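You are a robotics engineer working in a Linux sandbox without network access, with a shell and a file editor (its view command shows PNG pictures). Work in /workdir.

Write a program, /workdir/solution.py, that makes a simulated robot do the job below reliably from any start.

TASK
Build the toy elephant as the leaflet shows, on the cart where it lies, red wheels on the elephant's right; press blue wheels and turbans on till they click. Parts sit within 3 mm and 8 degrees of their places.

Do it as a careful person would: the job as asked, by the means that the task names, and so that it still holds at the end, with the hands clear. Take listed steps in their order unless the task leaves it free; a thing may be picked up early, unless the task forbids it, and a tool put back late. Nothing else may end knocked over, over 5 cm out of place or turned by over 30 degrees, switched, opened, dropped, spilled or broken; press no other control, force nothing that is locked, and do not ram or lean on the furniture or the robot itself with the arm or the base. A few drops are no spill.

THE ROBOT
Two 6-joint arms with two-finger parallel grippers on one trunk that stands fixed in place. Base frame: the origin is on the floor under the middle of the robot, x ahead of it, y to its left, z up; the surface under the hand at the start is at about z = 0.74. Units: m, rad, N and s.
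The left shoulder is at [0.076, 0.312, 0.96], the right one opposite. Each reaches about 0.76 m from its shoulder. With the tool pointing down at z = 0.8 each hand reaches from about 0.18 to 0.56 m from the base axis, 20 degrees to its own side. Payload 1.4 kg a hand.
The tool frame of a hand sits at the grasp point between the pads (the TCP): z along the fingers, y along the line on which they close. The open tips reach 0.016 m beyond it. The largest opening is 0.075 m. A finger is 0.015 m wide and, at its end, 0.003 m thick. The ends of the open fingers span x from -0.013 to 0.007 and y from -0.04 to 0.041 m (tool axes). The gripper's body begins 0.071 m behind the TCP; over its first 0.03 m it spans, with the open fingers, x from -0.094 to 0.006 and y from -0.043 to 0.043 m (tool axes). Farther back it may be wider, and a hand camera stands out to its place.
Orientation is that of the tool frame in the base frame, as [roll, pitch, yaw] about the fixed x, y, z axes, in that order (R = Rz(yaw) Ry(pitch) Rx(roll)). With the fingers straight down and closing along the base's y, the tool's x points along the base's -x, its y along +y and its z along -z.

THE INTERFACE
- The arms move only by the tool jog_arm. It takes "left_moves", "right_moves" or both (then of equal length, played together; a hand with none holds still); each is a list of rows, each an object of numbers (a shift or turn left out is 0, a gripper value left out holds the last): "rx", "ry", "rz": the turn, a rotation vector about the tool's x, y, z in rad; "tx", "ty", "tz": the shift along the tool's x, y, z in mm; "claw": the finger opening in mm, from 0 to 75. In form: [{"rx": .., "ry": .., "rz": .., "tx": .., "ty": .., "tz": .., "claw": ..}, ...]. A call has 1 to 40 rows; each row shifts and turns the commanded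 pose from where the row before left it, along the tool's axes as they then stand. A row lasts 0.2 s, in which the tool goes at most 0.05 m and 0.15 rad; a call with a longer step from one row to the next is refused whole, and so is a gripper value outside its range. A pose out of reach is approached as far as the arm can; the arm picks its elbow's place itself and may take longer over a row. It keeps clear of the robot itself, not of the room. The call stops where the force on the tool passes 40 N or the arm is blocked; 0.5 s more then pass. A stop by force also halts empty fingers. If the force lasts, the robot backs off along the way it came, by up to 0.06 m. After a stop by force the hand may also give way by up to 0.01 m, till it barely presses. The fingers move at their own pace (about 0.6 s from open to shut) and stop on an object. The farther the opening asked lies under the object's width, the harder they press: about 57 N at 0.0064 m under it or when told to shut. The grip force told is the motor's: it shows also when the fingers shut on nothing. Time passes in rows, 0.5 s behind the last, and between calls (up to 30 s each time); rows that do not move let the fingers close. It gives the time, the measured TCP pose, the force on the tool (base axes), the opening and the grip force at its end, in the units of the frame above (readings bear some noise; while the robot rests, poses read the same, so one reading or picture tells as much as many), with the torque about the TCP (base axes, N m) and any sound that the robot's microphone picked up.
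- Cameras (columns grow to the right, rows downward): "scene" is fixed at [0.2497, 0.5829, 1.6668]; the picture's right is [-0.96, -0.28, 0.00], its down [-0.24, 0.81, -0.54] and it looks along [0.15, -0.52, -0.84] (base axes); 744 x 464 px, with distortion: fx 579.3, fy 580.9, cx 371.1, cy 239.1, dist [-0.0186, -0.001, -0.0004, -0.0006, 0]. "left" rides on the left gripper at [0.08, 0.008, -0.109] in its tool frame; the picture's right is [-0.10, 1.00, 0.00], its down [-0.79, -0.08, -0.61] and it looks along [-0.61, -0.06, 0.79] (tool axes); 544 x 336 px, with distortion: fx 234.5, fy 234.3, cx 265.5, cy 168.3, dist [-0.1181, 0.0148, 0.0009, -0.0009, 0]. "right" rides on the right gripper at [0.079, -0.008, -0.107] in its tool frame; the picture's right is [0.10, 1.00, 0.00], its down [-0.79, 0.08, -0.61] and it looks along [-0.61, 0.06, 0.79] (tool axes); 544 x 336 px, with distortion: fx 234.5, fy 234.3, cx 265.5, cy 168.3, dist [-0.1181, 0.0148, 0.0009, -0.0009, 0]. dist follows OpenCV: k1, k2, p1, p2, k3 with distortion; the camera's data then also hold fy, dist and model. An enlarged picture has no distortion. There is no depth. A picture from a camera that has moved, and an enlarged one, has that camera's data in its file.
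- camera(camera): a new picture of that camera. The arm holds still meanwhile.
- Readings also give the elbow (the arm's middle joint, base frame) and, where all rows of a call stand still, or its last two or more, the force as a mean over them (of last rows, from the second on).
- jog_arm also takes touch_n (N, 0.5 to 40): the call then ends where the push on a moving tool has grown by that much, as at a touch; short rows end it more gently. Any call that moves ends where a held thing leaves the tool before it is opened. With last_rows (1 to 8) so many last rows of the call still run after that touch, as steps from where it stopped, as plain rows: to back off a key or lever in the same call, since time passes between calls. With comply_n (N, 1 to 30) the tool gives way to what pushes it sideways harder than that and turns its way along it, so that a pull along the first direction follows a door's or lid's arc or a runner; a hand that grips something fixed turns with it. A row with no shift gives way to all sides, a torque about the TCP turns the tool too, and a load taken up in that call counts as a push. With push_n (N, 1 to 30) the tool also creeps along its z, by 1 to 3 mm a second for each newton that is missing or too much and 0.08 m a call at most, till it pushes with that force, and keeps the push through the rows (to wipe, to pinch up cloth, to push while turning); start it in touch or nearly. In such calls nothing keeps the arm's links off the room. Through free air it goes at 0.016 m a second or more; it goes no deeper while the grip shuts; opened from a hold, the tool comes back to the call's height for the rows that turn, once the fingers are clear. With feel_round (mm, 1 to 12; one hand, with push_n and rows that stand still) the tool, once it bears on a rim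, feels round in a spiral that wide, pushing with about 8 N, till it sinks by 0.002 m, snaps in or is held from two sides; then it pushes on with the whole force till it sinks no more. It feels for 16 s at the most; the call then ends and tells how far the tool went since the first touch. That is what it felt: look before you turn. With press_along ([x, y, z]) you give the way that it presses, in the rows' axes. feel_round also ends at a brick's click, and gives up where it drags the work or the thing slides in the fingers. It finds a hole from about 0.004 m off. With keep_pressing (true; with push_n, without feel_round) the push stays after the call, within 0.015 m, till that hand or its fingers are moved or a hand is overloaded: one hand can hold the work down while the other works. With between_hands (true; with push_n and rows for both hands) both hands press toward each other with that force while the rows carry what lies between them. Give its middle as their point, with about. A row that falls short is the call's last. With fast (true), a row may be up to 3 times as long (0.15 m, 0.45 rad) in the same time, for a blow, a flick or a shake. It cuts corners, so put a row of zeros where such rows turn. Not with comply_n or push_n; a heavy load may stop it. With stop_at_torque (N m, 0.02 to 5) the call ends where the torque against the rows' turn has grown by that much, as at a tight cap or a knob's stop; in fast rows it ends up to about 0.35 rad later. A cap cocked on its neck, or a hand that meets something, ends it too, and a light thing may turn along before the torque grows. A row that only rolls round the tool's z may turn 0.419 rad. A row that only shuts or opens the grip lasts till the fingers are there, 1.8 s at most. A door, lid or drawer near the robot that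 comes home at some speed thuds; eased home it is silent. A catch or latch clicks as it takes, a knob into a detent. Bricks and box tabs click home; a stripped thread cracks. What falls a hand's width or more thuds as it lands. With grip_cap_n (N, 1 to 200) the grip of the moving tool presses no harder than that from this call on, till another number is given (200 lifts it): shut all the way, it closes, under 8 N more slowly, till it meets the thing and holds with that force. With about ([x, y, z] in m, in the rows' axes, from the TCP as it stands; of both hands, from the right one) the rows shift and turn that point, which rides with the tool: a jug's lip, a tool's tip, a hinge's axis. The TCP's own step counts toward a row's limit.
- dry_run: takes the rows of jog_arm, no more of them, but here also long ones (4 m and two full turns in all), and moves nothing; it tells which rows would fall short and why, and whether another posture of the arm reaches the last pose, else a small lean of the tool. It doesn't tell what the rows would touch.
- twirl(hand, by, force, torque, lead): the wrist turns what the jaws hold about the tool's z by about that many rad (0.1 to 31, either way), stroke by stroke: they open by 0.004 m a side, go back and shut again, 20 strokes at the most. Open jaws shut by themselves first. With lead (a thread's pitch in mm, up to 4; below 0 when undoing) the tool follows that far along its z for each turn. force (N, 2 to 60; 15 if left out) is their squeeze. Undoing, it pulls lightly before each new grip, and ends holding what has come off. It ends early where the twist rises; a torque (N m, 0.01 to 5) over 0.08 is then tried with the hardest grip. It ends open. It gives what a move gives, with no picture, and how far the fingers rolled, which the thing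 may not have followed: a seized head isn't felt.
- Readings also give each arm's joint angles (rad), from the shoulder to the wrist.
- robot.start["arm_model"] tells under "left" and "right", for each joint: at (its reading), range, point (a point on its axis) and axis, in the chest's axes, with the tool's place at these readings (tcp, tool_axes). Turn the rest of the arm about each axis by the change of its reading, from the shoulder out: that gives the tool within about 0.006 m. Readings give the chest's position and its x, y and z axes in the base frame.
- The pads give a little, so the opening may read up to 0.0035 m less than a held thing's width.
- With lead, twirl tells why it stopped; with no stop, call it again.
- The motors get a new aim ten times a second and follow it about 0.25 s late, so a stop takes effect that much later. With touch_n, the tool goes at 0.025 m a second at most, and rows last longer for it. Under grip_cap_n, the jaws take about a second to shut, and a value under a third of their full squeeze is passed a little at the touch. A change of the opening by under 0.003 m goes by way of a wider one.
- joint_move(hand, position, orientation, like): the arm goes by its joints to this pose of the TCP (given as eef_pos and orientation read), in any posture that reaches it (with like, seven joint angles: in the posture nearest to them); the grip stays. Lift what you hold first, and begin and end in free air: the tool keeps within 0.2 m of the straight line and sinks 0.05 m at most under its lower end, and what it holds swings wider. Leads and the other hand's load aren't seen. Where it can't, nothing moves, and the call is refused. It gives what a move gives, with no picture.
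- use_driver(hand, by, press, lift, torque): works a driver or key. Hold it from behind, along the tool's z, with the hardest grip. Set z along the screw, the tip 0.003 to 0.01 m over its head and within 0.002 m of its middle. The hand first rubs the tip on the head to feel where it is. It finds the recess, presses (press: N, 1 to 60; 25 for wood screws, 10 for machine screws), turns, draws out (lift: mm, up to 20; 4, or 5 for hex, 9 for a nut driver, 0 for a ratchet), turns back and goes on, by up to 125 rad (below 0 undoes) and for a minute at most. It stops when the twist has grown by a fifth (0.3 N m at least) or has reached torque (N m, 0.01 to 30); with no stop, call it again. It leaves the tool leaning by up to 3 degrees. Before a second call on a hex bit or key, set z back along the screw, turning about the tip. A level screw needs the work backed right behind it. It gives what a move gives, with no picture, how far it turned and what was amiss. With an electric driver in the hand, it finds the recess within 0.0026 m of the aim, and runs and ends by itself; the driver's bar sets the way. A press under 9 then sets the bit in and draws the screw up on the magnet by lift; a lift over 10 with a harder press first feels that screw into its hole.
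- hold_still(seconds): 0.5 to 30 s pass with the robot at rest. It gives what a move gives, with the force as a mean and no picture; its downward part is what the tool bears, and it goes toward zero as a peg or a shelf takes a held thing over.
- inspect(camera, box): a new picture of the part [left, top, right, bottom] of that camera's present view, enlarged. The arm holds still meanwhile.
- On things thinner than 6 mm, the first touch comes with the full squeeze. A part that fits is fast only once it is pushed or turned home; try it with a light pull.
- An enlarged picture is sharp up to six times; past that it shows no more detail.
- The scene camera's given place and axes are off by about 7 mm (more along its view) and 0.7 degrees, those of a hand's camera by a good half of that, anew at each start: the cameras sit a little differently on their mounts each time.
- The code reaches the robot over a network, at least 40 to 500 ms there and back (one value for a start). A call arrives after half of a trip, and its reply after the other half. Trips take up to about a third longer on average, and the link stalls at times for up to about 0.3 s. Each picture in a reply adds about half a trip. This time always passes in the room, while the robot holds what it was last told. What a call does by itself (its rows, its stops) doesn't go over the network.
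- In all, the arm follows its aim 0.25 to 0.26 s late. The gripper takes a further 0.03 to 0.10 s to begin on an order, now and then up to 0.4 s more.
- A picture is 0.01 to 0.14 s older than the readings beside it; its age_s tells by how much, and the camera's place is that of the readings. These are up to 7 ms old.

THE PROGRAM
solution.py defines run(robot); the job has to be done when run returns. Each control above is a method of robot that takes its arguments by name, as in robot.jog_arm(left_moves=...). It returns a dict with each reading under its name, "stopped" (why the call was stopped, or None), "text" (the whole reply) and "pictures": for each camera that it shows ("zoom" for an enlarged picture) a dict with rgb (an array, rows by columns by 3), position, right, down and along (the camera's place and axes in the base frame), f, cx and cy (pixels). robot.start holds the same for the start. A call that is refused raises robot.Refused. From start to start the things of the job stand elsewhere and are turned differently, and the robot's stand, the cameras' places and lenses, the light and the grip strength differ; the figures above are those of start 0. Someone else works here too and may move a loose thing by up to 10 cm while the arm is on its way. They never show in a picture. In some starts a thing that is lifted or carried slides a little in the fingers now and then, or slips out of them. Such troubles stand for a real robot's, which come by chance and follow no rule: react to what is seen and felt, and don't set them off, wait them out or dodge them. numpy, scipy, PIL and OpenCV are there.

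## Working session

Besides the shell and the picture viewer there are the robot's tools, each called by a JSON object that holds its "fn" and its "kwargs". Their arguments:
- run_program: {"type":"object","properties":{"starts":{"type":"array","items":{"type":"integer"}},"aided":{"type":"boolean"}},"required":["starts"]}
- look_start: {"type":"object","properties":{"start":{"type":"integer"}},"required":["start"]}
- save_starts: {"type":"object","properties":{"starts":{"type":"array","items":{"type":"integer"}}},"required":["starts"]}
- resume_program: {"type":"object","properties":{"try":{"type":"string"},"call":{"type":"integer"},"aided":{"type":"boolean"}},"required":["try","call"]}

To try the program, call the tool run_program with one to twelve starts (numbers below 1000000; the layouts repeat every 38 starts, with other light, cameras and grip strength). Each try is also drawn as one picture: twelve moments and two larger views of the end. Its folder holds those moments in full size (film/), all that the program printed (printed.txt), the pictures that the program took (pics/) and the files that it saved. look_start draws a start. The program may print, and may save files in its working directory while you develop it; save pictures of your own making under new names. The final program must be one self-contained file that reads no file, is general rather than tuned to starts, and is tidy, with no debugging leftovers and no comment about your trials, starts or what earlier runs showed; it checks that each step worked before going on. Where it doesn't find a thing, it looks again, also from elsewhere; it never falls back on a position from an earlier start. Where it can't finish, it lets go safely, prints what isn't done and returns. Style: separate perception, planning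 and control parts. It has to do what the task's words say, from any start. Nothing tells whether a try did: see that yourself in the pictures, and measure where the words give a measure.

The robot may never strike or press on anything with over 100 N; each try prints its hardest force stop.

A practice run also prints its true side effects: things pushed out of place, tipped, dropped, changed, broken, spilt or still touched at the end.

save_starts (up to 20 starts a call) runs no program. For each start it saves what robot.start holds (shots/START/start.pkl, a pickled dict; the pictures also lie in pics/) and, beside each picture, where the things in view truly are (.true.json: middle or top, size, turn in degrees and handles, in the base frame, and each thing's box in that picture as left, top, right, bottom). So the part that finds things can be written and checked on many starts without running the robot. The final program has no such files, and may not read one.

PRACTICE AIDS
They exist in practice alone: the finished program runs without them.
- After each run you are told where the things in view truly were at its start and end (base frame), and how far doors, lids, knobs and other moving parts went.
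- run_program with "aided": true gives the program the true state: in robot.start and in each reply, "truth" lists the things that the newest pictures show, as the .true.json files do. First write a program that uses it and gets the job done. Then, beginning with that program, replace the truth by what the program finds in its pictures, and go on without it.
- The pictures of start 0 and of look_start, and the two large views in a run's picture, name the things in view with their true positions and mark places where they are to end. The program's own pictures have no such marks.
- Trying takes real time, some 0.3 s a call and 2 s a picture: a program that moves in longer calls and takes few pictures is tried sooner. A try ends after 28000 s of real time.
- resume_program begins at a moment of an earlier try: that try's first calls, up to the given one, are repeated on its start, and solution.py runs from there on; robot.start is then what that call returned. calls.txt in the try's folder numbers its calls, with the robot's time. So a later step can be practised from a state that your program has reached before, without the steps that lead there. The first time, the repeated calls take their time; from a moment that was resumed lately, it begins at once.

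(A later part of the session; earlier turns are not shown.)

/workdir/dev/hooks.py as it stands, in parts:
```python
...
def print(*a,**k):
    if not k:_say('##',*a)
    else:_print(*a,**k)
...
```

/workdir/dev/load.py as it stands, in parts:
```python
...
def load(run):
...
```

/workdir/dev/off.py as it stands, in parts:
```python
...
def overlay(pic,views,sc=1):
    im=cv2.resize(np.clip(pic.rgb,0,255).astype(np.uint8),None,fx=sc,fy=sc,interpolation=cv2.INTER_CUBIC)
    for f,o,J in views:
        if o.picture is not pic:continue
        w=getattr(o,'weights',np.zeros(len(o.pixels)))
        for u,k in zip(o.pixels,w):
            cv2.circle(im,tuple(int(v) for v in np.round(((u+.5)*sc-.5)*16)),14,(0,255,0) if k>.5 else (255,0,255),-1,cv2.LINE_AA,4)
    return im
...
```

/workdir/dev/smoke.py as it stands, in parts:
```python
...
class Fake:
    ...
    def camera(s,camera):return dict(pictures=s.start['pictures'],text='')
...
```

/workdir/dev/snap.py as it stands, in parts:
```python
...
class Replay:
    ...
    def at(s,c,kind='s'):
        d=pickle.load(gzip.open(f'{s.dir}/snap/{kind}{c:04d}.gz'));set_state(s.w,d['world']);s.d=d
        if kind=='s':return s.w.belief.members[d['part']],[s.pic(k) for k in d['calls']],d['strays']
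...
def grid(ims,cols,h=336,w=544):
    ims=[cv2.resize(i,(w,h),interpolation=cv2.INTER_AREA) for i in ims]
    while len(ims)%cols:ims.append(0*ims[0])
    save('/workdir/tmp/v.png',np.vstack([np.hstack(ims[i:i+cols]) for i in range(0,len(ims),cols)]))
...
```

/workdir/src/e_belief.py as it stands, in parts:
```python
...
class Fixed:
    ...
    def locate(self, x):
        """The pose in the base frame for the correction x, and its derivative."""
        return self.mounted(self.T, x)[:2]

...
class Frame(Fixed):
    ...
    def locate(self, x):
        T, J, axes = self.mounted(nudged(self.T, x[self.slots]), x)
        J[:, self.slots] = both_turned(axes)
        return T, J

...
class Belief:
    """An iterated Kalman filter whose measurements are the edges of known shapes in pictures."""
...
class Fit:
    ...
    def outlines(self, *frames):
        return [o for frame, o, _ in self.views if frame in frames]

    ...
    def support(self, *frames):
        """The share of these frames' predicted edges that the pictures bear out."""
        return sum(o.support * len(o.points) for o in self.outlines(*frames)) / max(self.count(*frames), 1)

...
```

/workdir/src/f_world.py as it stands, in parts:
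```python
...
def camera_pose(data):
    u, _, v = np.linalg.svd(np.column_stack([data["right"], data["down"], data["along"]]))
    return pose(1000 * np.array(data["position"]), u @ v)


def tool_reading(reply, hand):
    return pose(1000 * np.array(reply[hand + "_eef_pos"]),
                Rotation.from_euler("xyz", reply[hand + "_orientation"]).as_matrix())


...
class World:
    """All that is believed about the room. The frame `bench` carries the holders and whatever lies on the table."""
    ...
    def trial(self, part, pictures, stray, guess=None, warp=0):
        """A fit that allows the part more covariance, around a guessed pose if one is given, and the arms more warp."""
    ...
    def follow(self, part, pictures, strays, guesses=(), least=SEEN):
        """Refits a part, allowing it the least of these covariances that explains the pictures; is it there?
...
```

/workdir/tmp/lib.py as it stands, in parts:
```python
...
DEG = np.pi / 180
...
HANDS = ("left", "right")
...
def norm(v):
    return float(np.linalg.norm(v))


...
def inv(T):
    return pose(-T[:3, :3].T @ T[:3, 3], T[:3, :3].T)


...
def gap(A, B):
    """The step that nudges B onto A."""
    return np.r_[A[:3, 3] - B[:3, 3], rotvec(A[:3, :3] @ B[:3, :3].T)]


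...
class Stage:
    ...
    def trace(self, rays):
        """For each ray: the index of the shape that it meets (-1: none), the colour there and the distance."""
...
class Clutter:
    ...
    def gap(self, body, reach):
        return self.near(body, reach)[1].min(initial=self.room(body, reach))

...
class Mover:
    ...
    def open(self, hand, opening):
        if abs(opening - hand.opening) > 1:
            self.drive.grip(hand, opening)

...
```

```bash
cd /workdir/dev && cat > t57.py <<'E'
from snap import *
r=Replay('029_start89');ims=[]
for c in (333,339):
    p,pics,st=r.at(c);w=r.w
    for warp in (0,6):
        f=w.trial(p,pics,st[0],warp=warp);h=w.hands['right']
        print(c,warp,gap(h.camera.locate(f.x)[0],h.camera.pose),[(getattr(getattr(fr,'kind',None),'name','h'),round(o.support,2),len(o.points)) for fr,o,J in f.views if o.picture is pics[0]],pics[0].gain)
        ims.append(overlay(pics[0],f.views,2))
grid(ims,2,372,600)
E
python t57.py; sed -n 1,280p ../src/d_vision.py
```

```text
333 0 [ 0.9   0.52  0.24 -0.   -0.01 -0.  ] [('h', 0.1, 21), ('h', 0.13, 87), ('axle', 0.65, 6), ('wheel', 0.14, 160), ('ears', 0.38, 24)] [1.02 1.03 1.  ]
333 6 [ 0.73  0.57 -0.02 -0.   -0.01 -0.  ] [('h', 0.09, 20), ('h', 0.15, 87), ('wheel', 0.11, 160), ('ears', 0.37, 24)] [1.02 1.03 1.  ]
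339 0 [-1.05  0.11 -0.41 -0.    0.    0.  ] [('h', 0.85, 44), ('h', 0.72, 59), ('wheel', 0.26, 160), ('ears', 0.5, 20)] [1.09 1.09 1.08]
339 6 [-1.52  0.04  0.09 -0.    0.01  0.01] [('h', 0.79, 43), ('h', 0.82, 58), ('wheel', 0.28, 160), ('ears', 0.54, 18)] [1.09 1.09 1.08]


# ======================================================================
# Perception: pictures, and the edges of known shapes in them
# ======================================================================

def tone(rgb):
    """Colours as hue (three numbers) and brightness, scaled so that 1 is a usual misjudgement."""
    rgb = np.asarray(rgb, np.float32) + np.float32(6)
    size = np.sqrt(np.einsum("...i,...i", rgb, rgb))[..., None]
    return np.concatenate([rgb * (8 / size), 2 * np.log(size + 10)], -1)


def dot(a, b):
    return np.einsum("...i,...i", a, b)


def shades(colour):
    """The tone of each colour in full light, and the way from there to its tone in deep shade."""
    lit = tone(colour)
    return np.stack([lit, tone(0.22 * colour + 11) - lit], -2)


def likeness(inner, outer, *due_shades):
    """From 0 to 1: how well the tones on two sides of a line fit the shades that are due there."""
    def nearest(seen, lit, way):
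        return lit + way * np.clip(dot(seen - lit, way) / (dot(way, way) + 0.01), 0, 1)[..., None]

    inner_due, outer_due = (nearest(seen, due[..., 0, :], due[..., 1, :]) for seen, due in zip((inner, outer), due_shades))
    step, due, miss = outer - inner, outer_due - inner_due, inner - inner_due
    both, size = np.maximum(dot(step, due), 0), np.maximum(dot(due, due), 0.2)
    aligned = both * both / (size * (dot(step, step) + 0.02))
    return aligned * np.minimum(1.6 * both / size, 1) / (1 + (dot(miss, miss) / 4) ** 2)


def lookup(image, pixels):
    """The image's values at an array (a, b, 2) of pixel positions."""
    return cv2.remap(image, np.ascontiguousarray(pixels, np.float32), None, cv2.INTER_LINEAR,
                     borderMode=cv2.BORDER_REPLICATE)


class Picture:
    """One picture with its lens; `mount` is the frame of the camera that took it."""

    def __init__(self, data, mount):
        self.mount = mount
        self.rgb = np.asarray(data["rgb"], np.float32)
        self.size = np.array(self.rgb.shape[1::-1])
        self.focal = np.array([data["f"], data.get("fy", data["f"])])
        self.middle = np.array([data["cx"], data["cy"]]) - 0.5
        self.lens = data.get("dist")
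        self.gain = None
        self.tones = {}

    def project(self, points):
        """Pixels of points given in the camera's axes."""
        depth = np.maximum(points[..., 2], 1e-3)
        x, y = points[..., 0] / depth, points[..., 1] / depth
        if self.lens is not None:
            k1, k2, p1, p2 = self.lens[:4]
            x, y = np.clip(x, -5, 5), np.clip(y, -5, 5)
            r = x * x + y * y
            k = 1 + r * (k1 + r * k2)
            x, y = x * k + 2 * p1 * x * y + p2 * (r + 2 * x * x), y * k + 2 * p2 * x * y + p1 * (r + 2 * y * y)
        return np.stack([x, y], -1) * self.focal + self.middle

    def rays(self, pixels):
        """Unit directions, in the camera's axes, through these pixels."""
        rays = np.c_[(pixels - self.middle) / self.focal, np.ones(len(pixels))]
        for _ in range(0 if self.lens is None else 12):
            rays[:, :2] += (pixels - self.project(rays)) / self.focal
        return unit(rays)

    def contains(self, pixels, border=3):
        return ((pixels > border) & (pixels < self.size - 1 - border)).all(-1)

    def toned(self, blur):
        level = int(np.clip(round(2 * np.log2(max(blur, 0.1))), -1, 7))
        if level not in self.tones:
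            self.tones[level] = tone(cv2.GaussianBlur(self.rgb, (0, 0), 2 ** (level / 2)))
        return self.tones[level]

    def sight(self, pixels):
        """Directions through these pixels in the base frame."""
        return self.rays(np.asarray(pixels, float)) @ self.mount.pose[:3, :3].T

    def tinted(self, paint):
        """For each pixel from 0 to 1: how clearly its hue departs from the table's toward this paint's."""
        table, due = tone(COLOURS[[PAINT["table"], paint]] * self.gain)[:, :3]
        hue, way = self.toned(0.7)[..., :3] - table, unit(due - table)
        along = hue @ way
        strong = along > min(0.45 * norm(due - table), 0.5 + 0.2 * norm(due - table))
        return strong * np.clip((along / np.sqrt(dot(hue, hue) + 1e-6) - 0.92) / 0.08, 0, 1)


class Stage:
    """Shapes at given poses, as a camera at the pose `eye` would see them."""

    def __init__(self, picture, eye, placed):
        self.picture, self.eye, self.placed = picture, eye, placed
        self.solids = [(owner, solid, T @ solid.T) for owner, (shape, T) in enumerate(placed) for solid in shape]
        centres = np.array([apply(T, solid.centre) for shape, T in placed for solid in shape]) - eye[:3, 3]
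        sine = np.array([solid.radius for _, solid, _ in self.solids]) / np.linalg.norm(centres, axis=1)
        self.toward, self.cone = unit(centres), np.where(sine < 1, np.sqrt(np.abs(1 - sine ** 2)), -1)

    def trace(self, rays):
        """For each ray: the index of the shape that it meets (-1: none), the colour there and the distance."""
        origin, count = self.eye[:3, 3], len(rays)
        depth, owners = np.full(count, np.inf), np.full(count, -1)
        paints, upward = np.full(count, PAINT["table"]), np.ones(count)
        near = self.toward @ rays.T > self.cone[:, None]
        for k in np.flatnonzero(near.any(1)):
            owner, solid, T = self.solids[k]
            i = np.flatnonzero(near[k])
            local = rays[i] @ T[:3, :3]
            t, normal, paint = solid.hit((origin - T[:3, 3]) @ T[:3, :3], local)
            first = t < depth[i]
            i, normal = i[first], normal[first]
            depth[i], owners[i], paints[i] = t[first], owner, paint[first]
            upward[i] = -(normal @ T[2, :3]) * np.sign(dot(normal, local[first]))
        return owners, COLOURS[paints] * np.interp(upward, (-1, 0, 0.7, 1), (0.35, 0.6, 0.92, 1))[:, None], depth

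    def cast(self, rays):
        return self.trace(rays)[:2]

    def depths(self, rays):
        return self.trace(rays)[2]

    def expose(self):
        """Estimates the picture's brightness and colour cast."""
        picture = self.picture
        grid = np.stack(np.meshgrid(*(np.linspace(0.04, 0.96, n) for n in (22, 14))), -1) * picture.size
        owners, due = self.cast(picture.rays(grid.reshape(-1, 2)) @ self.eye[:3, :3].T)
        seen = lookup(picture.rgb, grid).reshape(-1, 3)
        ratio = np.log((seen + 3) / (due + 3))
        plain = (due.min(1) > 55) & (seen.max(1) < 250) & (np.ptp(ratio, axis=1) < 0.4)
        if plain.sum() < 12:
            picture.gain = np.ones(3)
            return
        level = ratio[plain].mean(1)
        alike = np.abs(level[:, None] - level) < 0.25
        picture.gain = np.exp(np.median(ratio[plain][alike[(alike.sum(1) * np.exp(-level ** 2)).argmax()]], 0))

    def outlines(self, wanted, most=160):
        """The visible edges of the shapes with these indices: {index: Outline}."""
        picture, origin, to_camera = self.picture, self.eye[:3, 3], inv(self.eye)
        if picture.gain is None:
            self.expose()
        points, ways, owners = [], [], []
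        for k, (owner, solid, T) in enumerate(self.solids):
            if owner in wanted:
                centre = apply(to_camera @ self.placed[owner][1], solid.centre)
                pixel = max(norm(centre), 80) / picture.focal[0]
                if self.cone[k] > 0.8 and not picture.contains(picture.project(centre), -2.5 * solid.radius / pixel):
                    continue
                p, w = solid.edges((origin - T[:3, 3]) @ T[:3, :3], max(3 * pixel, min(solid.radius / 14, 9 * pixel)))
                points.append(apply(T, p))
                ways.append(w @ T[:3, :3].T)
                owners.append(np.full(len(p), owner))
        if not points:
            return {}
        points, ways, owners = np.vstack(points), np.vstack(ways), np.concatenate(owners)
        across = np.cross(unit(points - origin), ways)
        keep = picture.contains(picture.project(apply(to_camera, points)), 4) & (dot(across, across) > 0.06)
        points, across, owners = points[keep], unit(across[keep]), owners[keep]

        def beside(offset):
            met, colour = self.cast(unit(np.vstack([points - offset * across, points + offset * across]) - origin))
            return met.reshape(2, -1), shades(np.minimum(colour * picture.gain, 255)).reshape(2, -1, 2, 4)

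        met, close = beside(0.02)
        contrast = np.linalg.norm(close[0, :, 0] - close[1, :, 0], axis=1)
        swap = met[0] != owners
        across[swap] *= -1
        close[:, swap] = close[::-1, swap]
        keep = (contrast > 0.45) & (met == owners).any(0)
        points, across, owners, close, contrast = points[keep], across[keep], owners[keep], close[:, keep], contrast[keep]
        _, far = beside(1.7 * np.linalg.norm(points - origin, axis=1)[:, None] / picture.focal[0])
        clean = np.linalg.norm((far - close)[:, :, 0], axis=2).max(0) < 0.5 * contrast
        found = {}
        for owner in wanted:
            i = np.flatnonzero(clean & (owners == owner))
            if len(i) >= 6:
                i = i[np.linspace(0, len(i) - 1, min(len(i), most)).astype(int)]
                found[owner] = Outline(picture, self.eye, self.placed[owner][1], points[i], across[i], far[:, i])
        return found


class Outline:
    """Points on the edges of one shape, as predicted for one picture, and the picture's edges near them."""

    MODEL_ERROR = np.r_[[0.12] * 3, [0.0015] * 3] ** 2

    def __init__(self, picture, eye, T, points, across, due):
        self.picture, self.eye, self.T, self.points, self.due = picture, eye, T, points, due
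        seen = apply(inv(eye), points)
        self.pixels = picture.project(seen)
        rates = np.stack([picture.project(seen + 0.01 * axis) - self.pixels for axis in eye[:3, :3]], -1) / 0.01
        along = unit(np.einsum("nij,nj->ni", rates, np.cross(across, points - eye[:3, 3])))
        normal = along[:, ::-1] * [1, -1]
        self.normal = normal * np.sign(np.einsum("ni,nij,nj->n", normal, rates, across))[:, None]
        slope = np.einsum("ni,nij->nj", self.normal, rates)
        self.jacobian = np.hstack([slope, np.cross(points - T[:3, 3], slope)])
        self.scale = float(np.median(np.linalg.norm(slope, axis=1)))
        self.noise = np.hypot(0.35, 0.14 * self.scale)
        contrast = dot(due[0, :, 0] - due[1, :, 0], due[0, :, 0] - due[1, :, 0])
        self.clarity, self.weights, self.support = contrast / (contrast + 3), np.zeros(len(points)), 0.0

    def doubt(self, covariance):
        """How many pixels the edges may be off, given the covariance of the shape's pose."""
        return float(np.sqrt(max(np.percentile(dot(self.jacobian @ covariance, self.jacobian), 90), 0)))

    def rate(self, steps, pivot, reach, most=90):
        """How well the picture fits after each of these nudges about `pivot`, to within `reach` pixels."""
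        i = np.linspace(0, len(self.points) - 1, min(len(self.points), most)).astype(int)
        R = Rotation.from_rotvec(steps[:, 3:]).as_matrix().transpose(0, 2, 1) @ self.eye[:3, :3]
        seen = (self.points[i] - pivot) @ R + ((steps[:, :3] + pivot - self.eye[:3, 3]) @ self.eye[:3, :3])[:, None]
        pixels, side = self.picture.project(seen), self.normal[i] * reach
        tones = self.picture.toned(0.4 * reach)
        return likeness(lookup(tones, pixels - side), lookup(tones, pixels + side), *self.due[:, i]).mean(1)

    def search(self, reach):
        """Finds the likeliest edges within `reach` pixels across each predicted one."""
        offsets = np.arange(-int(reach) - 3, int(reach) + 4)
        lines = self.pixels[:, None] + offsets[:, None] * self.normal[:, None]
        along = self.normal[:, None, ::-1] * [1, -1]
        profile = sum(lookup(self.picture.rgb, lines + k * along) for k in (-1, 0, 1)) / 3
        tones = tone(profile)
        score = likeness(tones[:, :-4], tones[:, 4:], *self.due[:, :, None])
        slope = profile[:, 2:] - profile[:, :-2]
        way = unit(profile[:, 4:] - profile[:, :-4])
        before, here, after = dot(slope[:, :-2], way), dot(slope[:, 1:-1], way), dot(slope[:, 2:], way)
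        score = score * ((here > before) & (here >= after))
        score *= np.sqrt(np.clip(here / (np.max(here * (score > 0.5 * score.max(1)[:, None]), 1)[:, None] + 1e-6), 0, 1))
        place = offsets[2:-2] + np.clip(0.5 * (after - before) / np.maximum(2 * here - before - after, 1e-6), -0.5, 0.5)
        best = np.argsort(-score, axis=1)[:, :3]
        self.scores, self.offsets = np.take_along_axis(score, best, 1), np.take_along_axis(place, best, 1)

    def evidence(self, step, width):
        """Information matrix and gradient for the shape's pose, after it has been nudged by `step`."""
        miss = self.offsets - (self.jacobian @ step)[:, None]
        width = max(width, 1.8 * self.noise)
        fit = self.scores ** 2 * np.exp(-0.5 * (miss / width) ** 2)
        weight = fit / (fit.sum(1)[:, None] + 0.06)
        self.weights = weight.sum(1)
        self.misses = (weight * miss).sum(1) / (self.weights + 1e-9)
        self.support = float(np.average(self.weights, weights=self.clarity))
        glare = np.tanh(self.due[0, :, 0, 3] - self.due[1, :, 0, 3])
        J = np.c_[self.jacobian, glare]
        weighted = J.T * self.weights / (1.1 * width) ** 2
        H, b = weighted @ J, weighted @ self.misses
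        share = H[:6, 6] / (H[6, 6] + 1 / 0.3 ** 2)
        H, b = H[:6, :6] - np.outer(share, H[6, :6]), b[:6] - share * b[6]
        soften = np.linalg.inv(np.eye(6) + H * self.MODEL_ERROR)
        return soften @ H, soften @ b


def best_nudge(outlines, pivot, covariance, tries=400):
    """A coarse search for the common nudge about `pivot` that lays these outlines on their pictures."""
    random = np.random.default_rng(0)
    weights = np.sqrt([len(o.points) for o in outlines])
    middle, most = np.zeros(6), max(20, 200 // len(outlines))
    for _ in range(6):
        steps = np.vstack([middle, random.multivariate_normal(middle, 1.5 * covariance, tries, check_valid="ignore")])
        score = 0
        for o, weight in zip(outlines, weights / weights.sum()):
            lever = carry(o.T[:3, 3] - pivot)
            reach = np.clip(0.5 * o.doubt(lever @ covariance @ lever.T), 1.5, max(2.5, 4 * o.scale))
            score = score + weight * o.rate(steps, pivot, reach, most)
        elite = steps[np.argsort(-score)[:tries // 20]]
        middle = elite[:4].mean(0)
        covariance = 0.7 * (elite - middle).T @ (elite - middle) / len(elite) + 0.1 * covariance
    return elite[0], float(score.max())


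def carry(lever):
    """Turns a nudge about one point into the same nudge about a point `lever` away."""
    M = np.eye(6)
    M[:3, 3:] = [[0, lever[2], -lever[1]], [-lever[2], 0, lever[0]], [lever[1], -lever[0], 0]]
    return M
```

View /workdir/tmp/v.png

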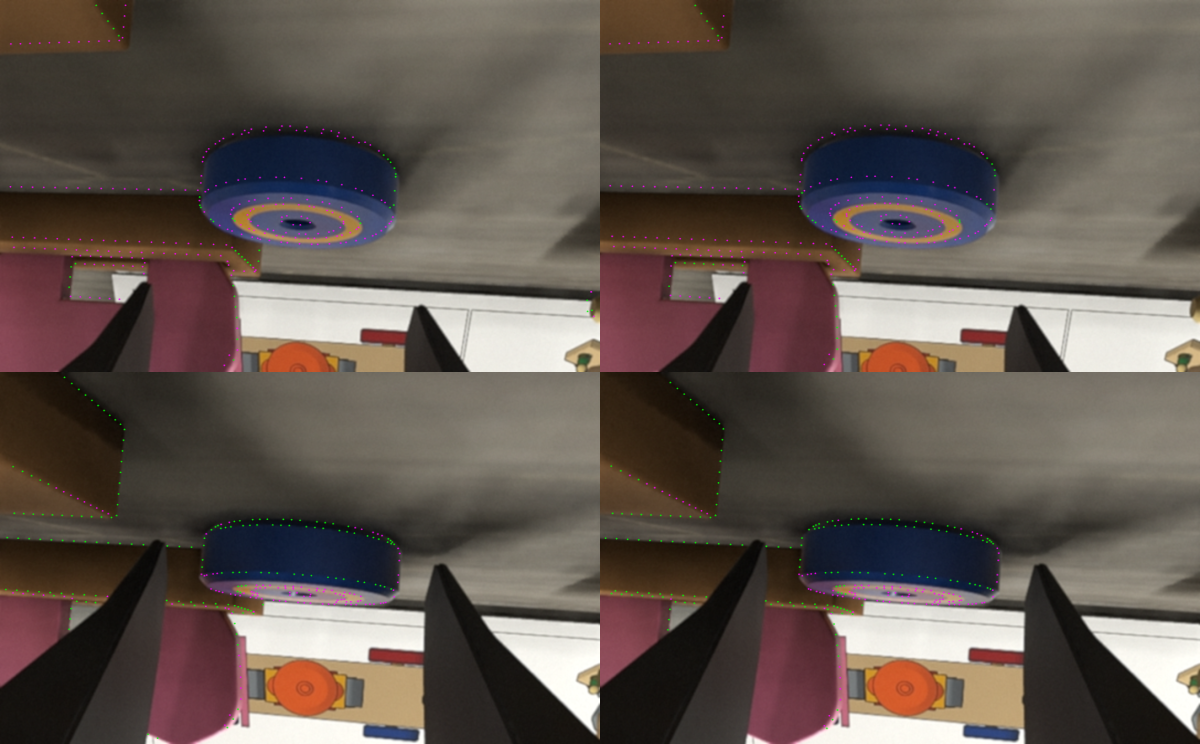

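```bash
cd /workdir/dev && cat > t58.py <<'E'
from snap import *
for run in sorted(glob.glob('/workdir/runs/029*')):
    run=run.split('/')[-1];L,P=load(run);out=[];al=[]
    M={h:inv(tool_reading(L[0][2],h))@camera_pose(L[0][2]['pictures'][h]) for h in HANDS}
    for p in P:
        h=p['camera']
        if h=='scene' or p['call']==0:continue
        j=next(j for j in range(p['call'],-1,-1) if L[j][0] in('jog_arm','start'))
        d=gap(camera_pose(p),tool_reading(L[j][2],h)@M[h]);e=(norm(d[:3]),norm(d[3:])/DEG);al.append(e)
        if e[0]>.3 or e[1]>.15 or (run.endswith('89') and 330<p['call']<340):out.append(f"{p['call']}:{e[0]:.2f}/{e[1]:.2f}")
    print(run,len(al),np.percentile(al,(50,99),axis=0).ravel(),out[:12])
L,P=load('029_start89')
for c in range(328,334):print(c,L[c][0],{k:(v if k=='box' or k=='camera' else len(v) if hasattr(v,'__len__') else v) for k,v in L[c][1].items()},L[c][2].get('t'),list(L[c][2])[:3])
for p in P:
    if p['call'] in (331,333):print({k:v for k,v in p.items() if k!='rgb'})
E
python t58.py
```

```text
029_start14 204 [0.6  0.18 1.73 0.35] ['19:0.33/0.19', '21:0.28/0.24', '22:0.28/0.25', '25:0.69/0.24', '27:1.01/0.18', '28:1.16/0.18', '33:0.48/0.09', '35:0.48/0.08', '45:0.65/0.07', '54:0.60/0.10', '69:0.66/0.09', '71:0.66/0.09']
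029_start39 211 [0.64 0.12 1.96 0.27] ['17:0.55/0.07', '19:0.33/0.09', '20:0.38/0.09', '23:1.13/0.12', '24:1.10/0.12', '26:0.65/0.15', '27:0.76/0.15', '28:0.76/0.15', '34:0.34/0.08', '36:0.34/0.08', '41:0.65/0.13', '45:0.44/0.09']
029_start40 233 [0.53 0.12 1.9  0.21] ['18:0.44/0.06', '20:0.50/0.19', '21:0.50/0.19', '24:0.64/0.11', '26:0.47/0.12', '27:0.47/0.13', '32:0.26/0.18', '33:0.25/0.18', '37:1.12/0.21', '40:0.32/0.17', '43:1.04/0.15', '67:0.49/0.12']
029_start42 229 [0.56 0.1  1.5  0.22] ['19:0.97/0.09', '21:1.20/0.14', '22:1.20/0.14', '25:0.42/0.18', '27:0.56/0.07', '28:0.56/0.07', '34:0.59/0.13', '36:0.59/0.12', '48:0.80/0.07', '52:0.33/0.11', '55:0.92/0.10', '57:1.01/0.11']
029_start46 195 [0.49 0.09 1.29 0.25] ['19:0.54/0.06', '20:0.54/0.06', '22:0.30/0.05', '23:0.37/0.04', '27:0.66/0.10', '29:0.64/0.05', '30:0.71/0.05', '35:0.54/0.10', '36:0.54/0.10', '47:0.32/0.11', '55:0.35/0.07', '75:0.31/0.05']
029_start48 199 [0.63 0.08 2.14 0.18] ['17:0.52/0.07', '24:0.64/0.10', '26:0.49/0.04', '27:0.49/0.04', '28:0.49/0.04', '33:0.55/0.04', '35:0.62/0.04', '39:0.43/0.06', '43:0.60/0.09', '51:0.34/0.08', '53:0.39/0.08', '69:0.31/0.10']
029_start54 191 [0.6  0.12 1.47 0.25] ['20:0.44/0.05', '22:0.81/0.15', '23:0.81/0.14', '27:0.60/0.14', '28:0.60/0.15', '30:0.74/0.12', '31:0.74/0.12', '36:0.74/0.20', '37:0.66/0.16', '42:0.39/0.09', '44:0.39/0.09', '48:0.41/0.05']
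029_start55 201 [0.59 0.2  1.75 0.44] ['20:0.31/0.25', '21:0.31/0.25', '23:0.41/0.27', '24:0.41/0.27', '27:0.88/0.26', '29:1.02/0.26', '30:1.02/0.26', '35:0.41/0.07', '37:0.41/0.07', '42:0.35/0.11', '46:0.75/0.22', '56:0.17/0.15']
029_start57 222 [0.53 0.12 1.28 0.24] ['22:0.46/0.05', '23:0.46/0.04', '31:0.88/0.06', '32:0.89/0.11', '43:0.56/0.16', '51:0.79/0.15', '54:0.36/0.13', '87:0.65/0.10', '89:0.65/0.11', '100:0.32/0.13', '116:0.22/0.20', '118:0.22/0.20']
029_start6 205 [0.68 0.13 1.32 0.27] ['18:0.77/0.06', '20:0.71/0.10', '21:0.65/0.10', '24:0.48/0.09', '26:0.73/0.09', '27:0.73/0.09', '33:0.51/0.06', '35:0.51/0.06', '40:0.68/0.07', '44:0.57/0.09', '48:0.45/0.13', '70:0.77/0.15']
029_start81 247 [0.55 0.09 1.43 0.26] ['16:0.49/0.11', '18:0.31/0.12', '19:0.31/0.12', '22:0.56/0.06', '23:0.56/0.05', '25:1.10/0.09', '26:1.10/0.09', '31:1.16/0.20', '33:0.31/0.09', '35:0.33/0.06', '37:0.67/0.13', '40:0.54/0.08']
029_start89 85 [0.53 0.12 1.92 0.35] ['20:0.66/0.23', '22:0.68/0.14', '23:0.69/0.14', '26:1.06/0.10', '28:1.20/0.14', '29:1.20/0.14', '42:0.67/0.31', '46:0.44/0.16', '55:0.51/0.10', '72:0.60/0.13', '73:0.60/0.14', '78:0.33/0.08']
328 camera {'camera': 'scene'} None ['stopped', 'text', 'taken']
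329 jog_arm {'right_moves': 2, 'grip_cap_n': 200} 580.3 ['stopped', 'text', 't']
330 jog_arm {'right_moves': 17} 584.4 ['stopped', 'text', 't']
331 inspect {'camera': 'right', 'box': [156, 30, 384, 171]} None ['stopped', 'text', '2.17 times; it has an f, cx and cy of its own']
332 inspect {'camera': 'scene', 'box': [265, 159, 389, 236]} None ['stopped', 'text', '6.00 times; it has an f, cx and cy of its own']
333 camera {'camera': 'right'} None ['stopped', 'text', 'taken']
{'position': array([ 0.41, -0.  ,  0.8 ]), 'right': array([0.22, 0.98, 0.02]), 'down': array([-0.  , -0.02,  1.  ]), 'along': array([ 0.98, -0.22, -0.  ]), 'f': 509.6, 'cx': 259.9, 'cy': 326.9, 'age_s': 0.033, 'file': '/workdir/runs/029_start89/pics/369_zoom.png', 'camera': 'right', 'zoom': True, 'read': {'stopped': None, 'text': "t: 584.4\nleft_eef_pos: [0.1455, 0.5252, 1.0046]\nleft_orientation: [3.136, 0.314, -1.909]\nleft_contact_force: [0.6, 0.0, -0.3]\nleft_torque: [-0.01, -0.05, -0.01]\nleft_gripper_width: 0.0\nleft_gripper_force: 38.5\nleft_joint angles: [-1.203, -0.237, 0.0, 1.929, 1.136, 1.585, 0.028]\nleft_elbow: [0.0449, 0.261, 1.217]\nright_eef_pos: [0.5387, -0.0296, 0.7933]\nright_orientation: [2.983, 0.897, 2.74]\nright_contact_force: [-4.0, -4.7, 1.0]\nright_torque: [0.03, -0.05, -0.01]\nright_gripper_width: 0.066\nright_gripper_force: 0.0\nright_joint angles: [0.651, 0.853, 0.0, 1.58, 0.007, 2.204, 0.737]\nright_elbow: [0.234, -0.1671, 1.134]\nright joints allow a turn about the tool's z of: [1.222, -2.793]\nchest position: [0.0, 0.0001, 0.96]\nchest axes: [[1.0, 0.0, 0.0], [0.0, 1.0, 0.0], [0.0, 0.0, 1.0]]", 't': 584.4, 'left_eef_pos': [0.1455, 0.5252, 1.0046], 'left_orientation': [3.136, 0.314, -1.909], 'left_contact_force': [0.6, 0.0, -0.3], 'left_torque': [-0.01, -0.05, -0.01], 'left_gripper_width':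 0.0, 'left_gripper_force': 38.5, 'left_joint angles': [-1.203, -0.237, 0.0, 1.929, 1.136, 1.585, 0.028], 'left_elbow': [0.0449, 0.261, 1.217], 'right_eef_pos': [0.5387, -0.0296, 0.7933], 'right_orientation': [2.983, 0.897, 2.74], 'right_contact_force': [-4.0, -4.7, 1.0], 'right_torque': [0.03, -0.05, -0.01], 'right_gripper_width': 0.066, 'right_gripper_force': 0.0, 'right_joint angles': [0.651, 0.853, 0.0, 1.58, 0.007, 2.204, 0.737], 'right_elbow': [0.234, -0.1671, 1.134], "right joints allow a turn about the tool's z of": [1.222, -2.793], 'chest position': [0.0, 0.0001, 0.96], 'chest axes': [[1.0, 0.0, 0.0], [0.0, 1.0, 0.0], [0.0, 0.0, 1.0]], 'truth': [{'name': 'red wheel with axle', 'centre': [0.404, 0.078, 0.767], 'size': [0.047, 0.047, 0.089], 'yaw': 0.0, 'tilt': 90, 'foot_top_z': [0.743, 0.792]}, {'name': 'red wheel with axle', 'centre': [0.564, 0.08, 0.767], 'size': [0.047, 0.047, 0.089], 'yaw': 0.0, 'tilt': 90, 'foot_top_z': [0.737, 0.798]}, {'name': 'wooden elephant', 'centre': [0.573, 0.263, 0.791], 'size': [0.147, 0.028, 0.102], 'yaw': -50.0, 'tilt': 0, 'foot_top_z': [0.74, 0.842]}, {'name': 'elephant ears', 'centre': [0.583, -0.107, 0.77], 'size': [0.09, 0.007, 0.053], 'yaw': -90.0, 'tilt': 0, 'foot_top_z': [0.744, 0.797]}, {'name': 'red saddle', 'centre': [0.616, 0.419, 0.76], 'size': [0.054, 0.039, 0.04], 'yaw': -18.0, 'tilt': 0, 'foot_top_z': [0.74, 0.78]}, {'name': 'yellow seat', 'centre': [0.348, 0.412, 0.751], 'size': [0.07, 0.034, 0.022], 'yaw': -129.0, 'tilt': 0, 'foot_top_z': [0.74, 0.762]}, {'name': 'toy parasol', 'centre': [0.323, -0.126, 0.776], 'size': [0.056, 0.056, 0.103], 'yaw': 20.0, 'tilt': 129, 'foot_top_z': [0.715, 0.837]}, {'name': 'blue rider', 'centre': [0.28, -0.165, 0.764], 'size': [0.018, 0.018, 0.048], 'yaw': -29.0, 'tilt': 0, 'foot_top_z':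 [0.74, 0.787]}, {'name': 'green guard', 'centre': [0.285, -0.01, 0.762], 'size': [0.018, 0.018, 0.044], 'yaw': 47.0, 'tilt': 0, 'foot_top_z': [0.74, 0.784]}, {'name': 'blue rider', 'centre': [0.388, -0.215, 0.764], 'size': [0.018, 0.018, 0.048], 'yaw': -20.0, 'tilt': 0, 'foot_top_z': [0.74, 0.787]}, {'name': 'green guard', 'centre': [0.513, -0.171, 0.762], 'size': [0.018, 0.018, 0.044], 'yaw': -176.0, 'tilt': 0, 'foot_top_z': [0.74, 0.784]}, {'name': 'blue wheel', 'centre': [0.404, 0.04, 0.767], 'size': [0.047, 0.047, 0.013], 'yaw': 0.0, 'tilt': 90, 'foot_top_z': [0.743, 0.792]}, {'name': 'blue wheel', 'centre': [0.548, -0.039, 0.746], 'size': [0.047, 0.047, 0.013], 'yaw': 42.0, 'tilt': 180, 'foot_top_z': [0.74, 0.753]}, {'name': 'orange turban', 'centre': [0.593, -0.252, 0.748], 'size': [0.021, 0.021, 0.016], 'yaw': 117.0, 'tilt': 0, 'foot_top_z': [0.74, 0.756]}, {'name': 'orange turban', 'centre': [0.271, -0.086, 0.748], 'size': [0.021, 0.021, 0.016], 'yaw': 33.0, 'tilt': 0, 'foot_top_z': [0.74, 0.756]}, {'name': 'pine toy cart', 'centre': [0.484, 0.08, 0.776], 'size': [0.256, 0.06, 0.035], 'yaw': -180.0, 'tilt': 0, 'foot_top_z': [0.759, 0.794]}], 'pictures': {}}, 'call': 331, 'truth': [{'name': 'red wheel with axle', 'centre': [0.404, 0.078, 0.767], 'size': [0.047, 0.047, 0.089], 'yaw': 0.0, 'tilt': 90, 'foot_top_z': [0.743, 0.792]}, {'name': 'red wheel with axle', 'centre': [0.564, 0.08, 0.767], 'size': [0.047, 0.047, 0.089], 'yaw': 0.0, 'tilt': 90, 'foot_top_z': [0.737, 0.798]}, {'name': 'wooden elephant', 'centre': [0.573, 0.263, 0.791], 'size': [0.147, 0.028, 0.102], 'yaw': -50.0, 'tilt': 0, 'foot_top_z': [0.74, 0.842]}, {'name': 'elephant ears', 'centre': [0.583, -0.107, 0.77], 'size': [0.09, 0.007, 0.053], 'yaw': -90.0, 'tilt': 0, 'foot_top_z': [0.744, 0.797]},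 {'name': 'red saddle', 'centre': [0.616, 0.419, 0.76], 'size': [0.054, 0.039, 0.04], 'yaw': -18.0, 'tilt': 0, 'foot_top_z': [0.74, 0.78]}, {'name': 'yellow seat', 'centre': [0.348, 0.412, 0.751], 'size': [0.07, 0.034, 0.022], 'yaw': -129.0, 'tilt': 0, 'foot_top_z': [0.74, 0.762]}, {'name': 'toy parasol', 'centre': [0.323, -0.126, 0.776], 'size': [0.056, 0.056, 0.103], 'yaw': 20.0, 'tilt': 129, 'foot_top_z': [0.715, 0.837]}, {'name': 'blue rider', 'centre': [0.28, -0.165, 0.764], 'size': [0.018, 0.018, 0.048], 'yaw': -29.0, 'tilt': 0, 'foot_top_z': [0.74, 0.787]}, {'name': 'green guard', 'centre': [0.285, -0.01, 0.762], 'size': [0.018, 0.018, 0.044], 'yaw': 47.0, 'tilt': 0, 'foot_top_z': [0.74, 0.784]}, {'name': 'blue rider', 'centre': [0.388, -0.215, 0.764], 'size': [0.018, 0.018, 0.048], 'yaw': -20.0, 'tilt': 0, 'foot_top_z': [0.74, 0.787]}, {'name': 'green guard', 'centre': [0.513, -0.171, 0.762], 'size': [0.018, 0.018, 0.044], 'yaw': -176.0, 'tilt': 0, 'foot_top_z': [0.74, 0.784]}, {'name': 'blue wheel', 'centre': [0.404, 0.04, 0.767], 'size': [0.047, 0.047, 0.013], 'yaw': 0.0, 'tilt': 90, 'foot_top_z': [0.743, 0.792]}, {'name': 'blue wheel', 'centre': [0.548, -0.039, 0.746], 'size': [0.047, 0.047, 0.013], 'yaw': 42.0, 'tilt': 180, 'foot_top_z': [0.74, 0.753]}, {'name': 'orange turban', 'centre': [0.593, -0.252, 0.748], 'size': [0.021, 0.021, 0.016], 'yaw': 117.0, 'tilt': 0, 'foot_top_z': [0.74, 0.756]}, {'name': 'orange turban', 'centre': [0.271, -0.086, 0.748], 'size': [0.021, 0.021, 0.016], 'yaw': 33.0, 'tilt': 0, 'foot_top_z': [0.74, 0.756]}, {'name': 'pine toy cart', 'centre': [0.484, 0.08, 0.776], 'size': [0.256, 0.06, 0.035], 'yaw': -180.0, 'tilt': 0, 'foot_top_z': [0.759, 0.794]}]}
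{'position': array([0.41, 0.  , 0.8 ]), 'right': array([0.22, 0.98, 0.03]), 'down': array([-0.01, -0.02,  1.  ]), 'along': array([ 0.98, -0.22,  0.  ]), 'f': 234.5, 'cx': 265.5, 'cy': 168.3, 'fy': 234.3, 'dist': array([-0.12,  0.01,  0.  , -0.  ,  0.  ]), 'model': 'radial', 'age_s': 0.033, 'file': '/workdir/runs/029_start89/pics/371_right.png', 'camera': 'right', 'zoom': False, 'read': {'stopped': None, 'text': "t: 584.4\nleft_eef_pos: [0.1455, 0.5252, 1.0046]\nleft_orientation: [3.136, 0.314, -1.909]\nleft_contact_force: [0.6, 0.0, -0.3]\nleft_torque: [-0.01, -0.05, -0.01]\nleft_gripper_width: 0.0\nleft_gripper_force: 38.5\nleft_joint angles: [-1.203, -0.237, 0.0, 1.929, 1.136, 1.585, 0.028]\nleft_elbow: [0.0449, 0.261, 1.217]\nright_eef_pos: [0.5387, -0.0296, 0.7933]\nright_orientation: [2.983, 0.897, 2.74]\nright_contact_force: [-4.0, -4.7, 1.0]\nright_torque: [0.03, -0.05, -0.01]\nright_gripper_width: 0.066\nright_gripper_force: 0.0\nright_joint angles: [0.651, 0.853, 0.0, 1.58, 0.007, 2.204, 0.737]\nright_elbow: [0.234, -0.1671, 1.134]\nright joints allow a turn about the tool's z of: [1.222, -2.793]\nchest position: [0.0, 0.0001, 0.96]\nchest axes: [[1.0, 0.0, 0.0], [0.0, 1.0, 0.0], [0.0, 0.0, 1.0]]", 't': 584.4, 'left_eef_pos': [0.1455, 0.5252, 1.0046], 'left_orientation': [3.136, 0.314, -1.909], 'left_contact_force': [0.6, 0.0, -0.3], 'left_torque': [-0.01, -0.05, -0.01], 'left_gripper_width': 0.0, 'left_gripper_force': 38.5, 'left_joint angles': [-1.203, -0.237, 0.0, 1.929, 1.136, 1.585, 0.028], 'left_elbow': [0.0449, 0.261, 1.217], 'right_eef_pos': [0.5387, -0.0296, 0.7933], 'right_orientation': [2.983, 0.897, 2.74], 'right_contact_force': [-4.0, -4.7, 1.0], 'right_torque': [0.03, -0.05, -0.01], 'right_gripper_width': 0.066, 'right_gripper_force': 0.0, 'right_joint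 angles': [0.651, 0.853, 0.0, 1.58, 0.007, 2.204, 0.737], 'right_elbow': [0.234, -0.1671, 1.134], "right joints allow a turn about the tool's z of": [1.222, -2.793], 'chest position': [0.0, 0.0001, 0.96], 'chest axes': [[1.0, 0.0, 0.0], [0.0, 1.0, 0.0], [0.0, 0.0, 1.0]], 'truth': [{'name': 'red wheel with axle', 'centre': [0.404, 0.078, 0.767], 'size': [0.047, 0.047, 0.089], 'yaw': 0.0, 'tilt': 90, 'foot_top_z': [0.743, 0.792]}, {'name': 'red wheel with axle', 'centre': [0.564, 0.08, 0.767], 'size': [0.047, 0.047, 0.089], 'yaw': 0.0, 'tilt': 90, 'foot_top_z': [0.737, 0.798]}, {'name': 'wooden elephant', 'centre': [0.573, 0.263, 0.791], 'size': [0.147, 0.028, 0.102], 'yaw': -50.0, 'tilt': 0, 'foot_top_z': [0.74, 0.842]}, {'name': 'elephant ears', 'centre': [0.583, -0.107, 0.77], 'size': [0.09, 0.007, 0.053], 'yaw': -90.0, 'tilt': 0, 'foot_top_z': [0.744, 0.797]}, {'name': 'red saddle', 'centre': [0.616, 0.419, 0.76], 'size': [0.054, 0.039, 0.04], 'yaw': -18.0, 'tilt': 0, 'foot_top_z': [0.74, 0.78]}, {'name': 'yellow seat', 'centre': [0.348, 0.412, 0.751], 'size': [0.07, 0.034, 0.022], 'yaw': -129.0, 'tilt': 0, 'foot_top_z': [0.74, 0.762]}, {'name': 'toy parasol', 'centre': [0.323, -0.126, 0.776], 'size': [0.056, 0.056, 0.103], 'yaw': 20.0, 'tilt': 129, 'foot_top_z': [0.715, 0.837]}, {'name': 'blue rider', 'centre': [0.28, -0.165, 0.764], 'size': [0.018, 0.018, 0.048], 'yaw': -29.0, 'tilt': 0, 'foot_top_z': [0.74, 0.787]}, {'name': 'green guard', 'centre': [0.285, -0.01, 0.762], 'size': [0.018, 0.018, 0.044], 'yaw': 47.0, 'tilt': 0, 'foot_top_z': [0.74, 0.784]}, {'name': 'blue rider', 'centre': [0.388, -0.215, 0.764], 'size': [0.018, 0.018, 0.048], 'yaw': -20.0, 'tilt': 0, 'foot_top_z': [0.74, 0.787]}, {'name': 'green guard', 'centre': [0.513, -0.171, 0.762], 'size': [0.018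, 0.018, 0.044], 'yaw': -176.0, 'tilt': 0, 'foot_top_z': [0.74, 0.784]}, {'name': 'blue wheel', 'centre': [0.404, 0.04, 0.767], 'size': [0.047, 0.047, 0.013], 'yaw': 0.0, 'tilt': 90, 'foot_top_z': [0.743, 0.792]}, {'name': 'blue wheel', 'centre': [0.548, -0.039, 0.746], 'size': [0.047, 0.047, 0.013], 'yaw': 42.0, 'tilt': 180, 'foot_top_z': [0.74, 0.753]}, {'name': 'orange turban', 'centre': [0.593, -0.252, 0.748], 'size': [0.021, 0.021, 0.016], 'yaw': 117.0, 'tilt': 0, 'foot_top_z': [0.74, 0.756]}, {'name': 'orange turban', 'centre': [0.271, -0.086, 0.748], 'size': [0.021, 0.021, 0.016], 'yaw': 33.0, 'tilt': 0, 'foot_top_z': [0.74, 0.756]}, {'name': 'pine toy cart', 'centre': [0.484, 0.08, 0.776], 'size': [0.256, 0.06, 0.035], 'yaw': -180.0, 'tilt': 0, 'foot_top_z': [0.759, 0.794]}], 'pictures': {}}, 'call': 333, 'truth': [{'name': 'red wheel with axle', 'centre': [0.404, 0.078, 0.767], 'size': [0.047, 0.047, 0.089], 'yaw': 0.0, 'tilt': 90, 'foot_top_z': [0.743, 0.792]}, {'name': 'red wheel with axle', 'centre': [0.564, 0.08, 0.767], 'size': [0.047, 0.047, 0.089], 'yaw': 0.0, 'tilt': 90, 'foot_top_z': [0.737, 0.798]}, {'name': 'wooden elephant', 'centre': [0.573, 0.263, 0.791], 'size': [0.147, 0.028, 0.102], 'yaw': -50.0, 'tilt': 0, 'foot_top_z': [0.74, 0.842]}, {'name': 'elephant ears', 'centre': [0.583, -0.107, 0.77], 'size': [0.09, 0.007, 0.053], 'yaw': -90.0, 'tilt': 0, 'foot_top_z': [0.744, 0.797]}, {'name': 'red saddle', 'centre': [0.616, 0.419, 0.76], 'size': [0.054, 0.039, 0.04], 'yaw': -18.0, 'tilt': 0, 'foot_top_z': [0.74, 0.78]}, {'name': 'yellow seat', 'centre': [0.348, 0.412, 0.751], 'size': [0.07, 0.034, 0.022], 'yaw': -129.0, 'tilt': 0, 'foot_top_z': [0.74, 0.762]}, {'name': 'toy parasol', 'centre': [0.323, -0.126, 0.776], 'size': [0.056, 0.056, 0.103], 'yaw':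 20.0, 'tilt': 129, 'foot_top_z': [0.715, 0.837]}, {'name': 'blue rider', 'centre': [0.28, -0.165, 0.764], 'size': [0.018, 0.018, 0.048], 'yaw': -29.0, 'tilt': 0, 'foot_top_z': [0.74, 0.787]}, {'name': 'green guard', 'centre': [0.285, -0.01, 0.762], 'size': [0.018, 0.018, 0.044], 'yaw': 47.0, 'tilt': 0, 'foot_top_z': [0.74, 0.784]}, {'name': 'blue rider', 'centre': [0.388, -0.215, 0.764], 'size': [0.018, 0.018, 0.048], 'yaw': -20.0, 'tilt': 0, 'foot_top_z': [0.74, 0.787]}, {'name': 'green guard', 'centre': [0.513, -0.171, 0.762], 'size': [0.018, 0.018, 0.044], 'yaw': -176.0, 'tilt': 0, 'foot_top_z': [0.74, 0.784]}, {'name': 'blue wheel', 'centre': [0.404, 0.04, 0.767], 'size': [0.047, 0.047, 0.013], 'yaw': 0.0, 'tilt': 90, 'foot_top_z': [0.743, 0.792]}, {'name': 'blue wheel', 'centre': [0.548, -0.039, 0.746], 'size': [0.047, 0.047, 0.013], 'yaw': 42.0, 'tilt': 180, 'foot_top_z': [0.74, 0.753]}, {'name': 'orange turban', 'centre': [0.593, -0.252, 0.748], 'size': [0.021, 0.021, 0.016], 'yaw': 117.0, 'tilt': 0, 'foot_top_z': [0.74, 0.756]}, {'name': 'orange turban', 'centre': [0.271, -0.086, 0.748], 'size': [0.021, 0.021, 0.016], 'yaw': 33.0, 'tilt': 0, 'foot_top_z': [0.74, 0.756]}, {'name': 'pine toy cart', 'centre': [0.484, 0.08, 0.776], 'size': [0.256, 0.06, 0.035], 'yaw': -180.0, 'tilt': 0, 'foot_top_z': [0.759, 0.794]}]}
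```

```bash
cd /workdir/dev && cat > t58.py <<'E'
from snap import *
for run in sorted(glob.glob('/workdir/runs/029*')):
    run=run.split('/')[-1];L,P=load(run);out=[];al=[];last={}
    M={h:inv(tool_reading(L[0][2],h))@camera_pose(L[0][2]['pictures'][h]) for h in HANDS}
    for p in P:
        h=p['camera']
        if h=='scene' or p['call']==0:continue
        j=next(j for j in range(p['call'],-1,-1) if L[j][0] in('jog_arm','start'))
        if last.get(h,(0,))[0]==j:
            d=gap(camera_pose(p),last[h][1]);e=(norm(d[:3]),norm(d[3:])/DEG);al.append(e)
            if e[0]>.2 or e[1]>.1 or (run.endswith('89') and 330<p['call']<340):out.append(f"{p['call']}:{e[0]:.2f}/{e[1]:.2f}")
        last[h]=j,camera_pose(p)
    print(run,len(al),np.percentile(al,(50,90),axis=0).ravel(),out[:8])
E
python t58.py
```

```text
029_start14 85 [0.1  0.01 0.21 0.03] ['245:0.51/0.06', '256:0.54/0.02', '298:0.22/0.02', '464:0.22/0.05', '474:0.22/0.05', '481:0.32/0.04', '509:0.36/0.08', '524:0.49/0.04']
029_start39 35 [0.   0.01 0.22 0.03] ['138:0.46/0.05', '209:0.24/0.03', '225:1.12/0.14', '378:0.24/0.03']
029_start40 34 [0.05 0.01 0.1  0.01] ['235:0.22/0.03']
029_start42 38 [0.05 0.   0.15 0.02] ['362:0.22/0.02', '813:0.24/0.05', '833:0.24/0.04']
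029_start46 32 [0.1  0.01 0.17 0.03] ['310:0.37/0.07', '316:0.22/0.02']
029_start48 31 [0.   0.01 0.14 0.01] ['232:0.24/0.04']
029_start54 30 [0.1  0.01 0.17 0.04] ['452:0.22/0.01', '622:1.05/0.04']
029_start55 27 [0.   0.   0.12 0.01] ['236:0.22/0.01']
029_start57 32 [0.   0.   0.24 0.05] ['32:0.85/0.06', '247:0.49/0.05', '646:0.24/0.05', '814:0.36/0.07']
029_start6 37 [0.   0.01 0.17 0.03] ['177:0.24/0.04', '194:0.83/0.10', '258:0.71/0.11']
029_start81 51 [0.   0.01 0.14 0.02] ['778:1.08/0.16']
029_start89 24 [0.   0.   0.14 0.01] ['151:0.66/0.08', '333:1.56/0.42']
```

```bash
cd /workdir/dev && cat > t58.py <<'E'
from snap import *
tot=Counter();bad=Counter();out=[]
for run in sorted(glob.glob('/workdir/runs/029*')):
    run=run.split('/')[-1];L,P=load(run)
    J=[j for j,l in enumerate(L) if l[0]=='jog_arm']
    for a,b in zip(J,J[1:]):
        for h in HANDS:
            ra=L[a][1].get(h+'_moves',[]);rb=L[b][1].get(h+'_moves',[])
            if any('tx' in r for r in ra) and not rb and not L[b][2]['stopped']:
                d=gap(tool_reading(L[b][2],h),tool_reading(L[a][2],h));k=min(len(ra),12)//3;tot[k]+=1
                if norm(d[:3])>.5:
                    bad[k]+=1;dq=np.degrees(np.subtract(L[b][2][h+'_joint angles'],L[a][2][h+'_joint angles']))[[0,1,3,4,5,6]]
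                    out.append(f"{run[9:]}:{a} n{len(ra)} {norm(d[:3]):.1f} j{np.abs(dq).argmax()}:{np.abs(dq).max():.2f}")
print(tot,bad);print(out[:40])
E
python t58.py
```

```text
Counter({4: 386, 3: 96, 1: 88, 2: 70, 0: 38}) Counter({4: 66, 3: 50, 2: 27, 1: 13, 0: 2})
['14:241 n5 0.9 j2:0.29', '14:248 n3 0.5 j1:0.11', '14:267 n11 0.5 j0:0.00', '14:294 n25 1.4 j2:0.23', '14:338 n14 1.8 j2:0.23', '14:396 n38 1.1 j0:0.29', '14:405 n30 1.2 j0:0.23', '14:434 n3 0.5 j2:0.11', '14:465 n22 0.9 j0:0.11', '14:488 n22 1.1 j2:0.23', '14:532 n22 0.9 j0:0.11', '14:562 n40 1.1 j2:0.17', '14:593 n25 0.6 j4:0.11', '14:599 n40 1.1 j0:0.11', '39:255 n9 0.6 j2:0.11', '39:278 n7 0.6 j1:0.11', '39:345 n9 0.5 j1:0.11', '39:399 n21 0.8 j2:0.11', '39:458 n12 0.5 j2:0.86', '39:525 n12 0.9 j2:0.29', '39:553 n20 0.6 j5:0.11', '39:556 n28 0.7 j3:0.17', '39:640 n11 0.5 j0:0.00', '39:667 n8 1.2 j4:0.11', '39:736 n11 0.5 j2:0.11', '39:756 n4 1.4 j1:0.11', '40:2 n19 1.4 j0:0.17', '40:230 n5 0.8 j2:0.11', '40:301 n7 0.6 j0:0.11', '40:320 n9 0.5 j0:0.00', '40:370 n9 0.5 j2:0.11', '40:374 n17 0.7 j0:0.11', '40:422 n1 1.1 j2:0.23', '40:452 n21 0.8 j1:0.23', '40:488 n9 0.6 j0:0.00', '40:535 n20 0.6 j0:0.11', '40:644 n8 0.7 j2:0.17', '40:649 n3 0.6 j3:0.34', '42:231 n7 0.7 j1:0.11', '42:238 n33 0.6 j0:0.11']
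```

```bash
cd /workdir/dev && cat > t59.py <<'E'
import re,glob,sys
from snap import *
np.set_printoptions(precision=1)
F=[];_f=World.trial
def f2(s,*a,**k):F.append((_f(s,*a,**k),k.get('warp',0)));return F[-1][0]
World.trial=f2
_a=Belief.adopt;A=[]
def a2(s,f):A.append(f);_a(s,f)
Belief.adopt=a2
sh=lambda f,p:' '.join(f'{o.picture.mount.name[0]}{o.support:.2f}x{len(o.points)}' for o in f.outlines(p))
n=0
for run in sorted(glob.glob('/workdir/runs/029*'))[int(sys.argv[1])::2]:
    r=None
    for l in open(run+'/trace.txt'):
        m=re.match(r'\[(\d+)\]\s+follow -> (\w+) (\w+) (.*) err',l)
        if not m:continue
        fits=[[(float(a),int(b)) for a,b in re.findall(r'(\d\.\d\d)x(\d+)',x)] for x in m[4].split('/')]
        if all(any(a<.48 and b>12 for a,b in f) for f in fits):
            r=r or Replay(run.split('/')[-1]);n+=1
            p,pics,st=r.at(int(m[1]));F.clear();A.clear();ok=r.w.follow(p,pics,st,r.d['guesses'])
            if ok and F[-1][1] and A[0] is F[-1][0]:print(run[23:],m[1],m[2],'WARP',sh(F[0][0],p),'->',sh(A[0],p))
            elif ok and A[0].support(p)<.42:print(run[23:],m[1],m[2],'LOW',sh(A[0],p))
print(n)
E
(python t59.py 0 > ../tmp/a.txt 2>&1 & python t59.py 1 > ../tmp/b.txt 2>&1; wait); cat ../tmp/a.txt ../tmp/b.txt | cut -c1-150
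```

```text
14 464 ears LOW l0.43x76 s0.19x63 l0.56x73
34
89 233 wheel LOW l0.55x131 r0.00x160 s0.06x160 l0.51x38
29
```

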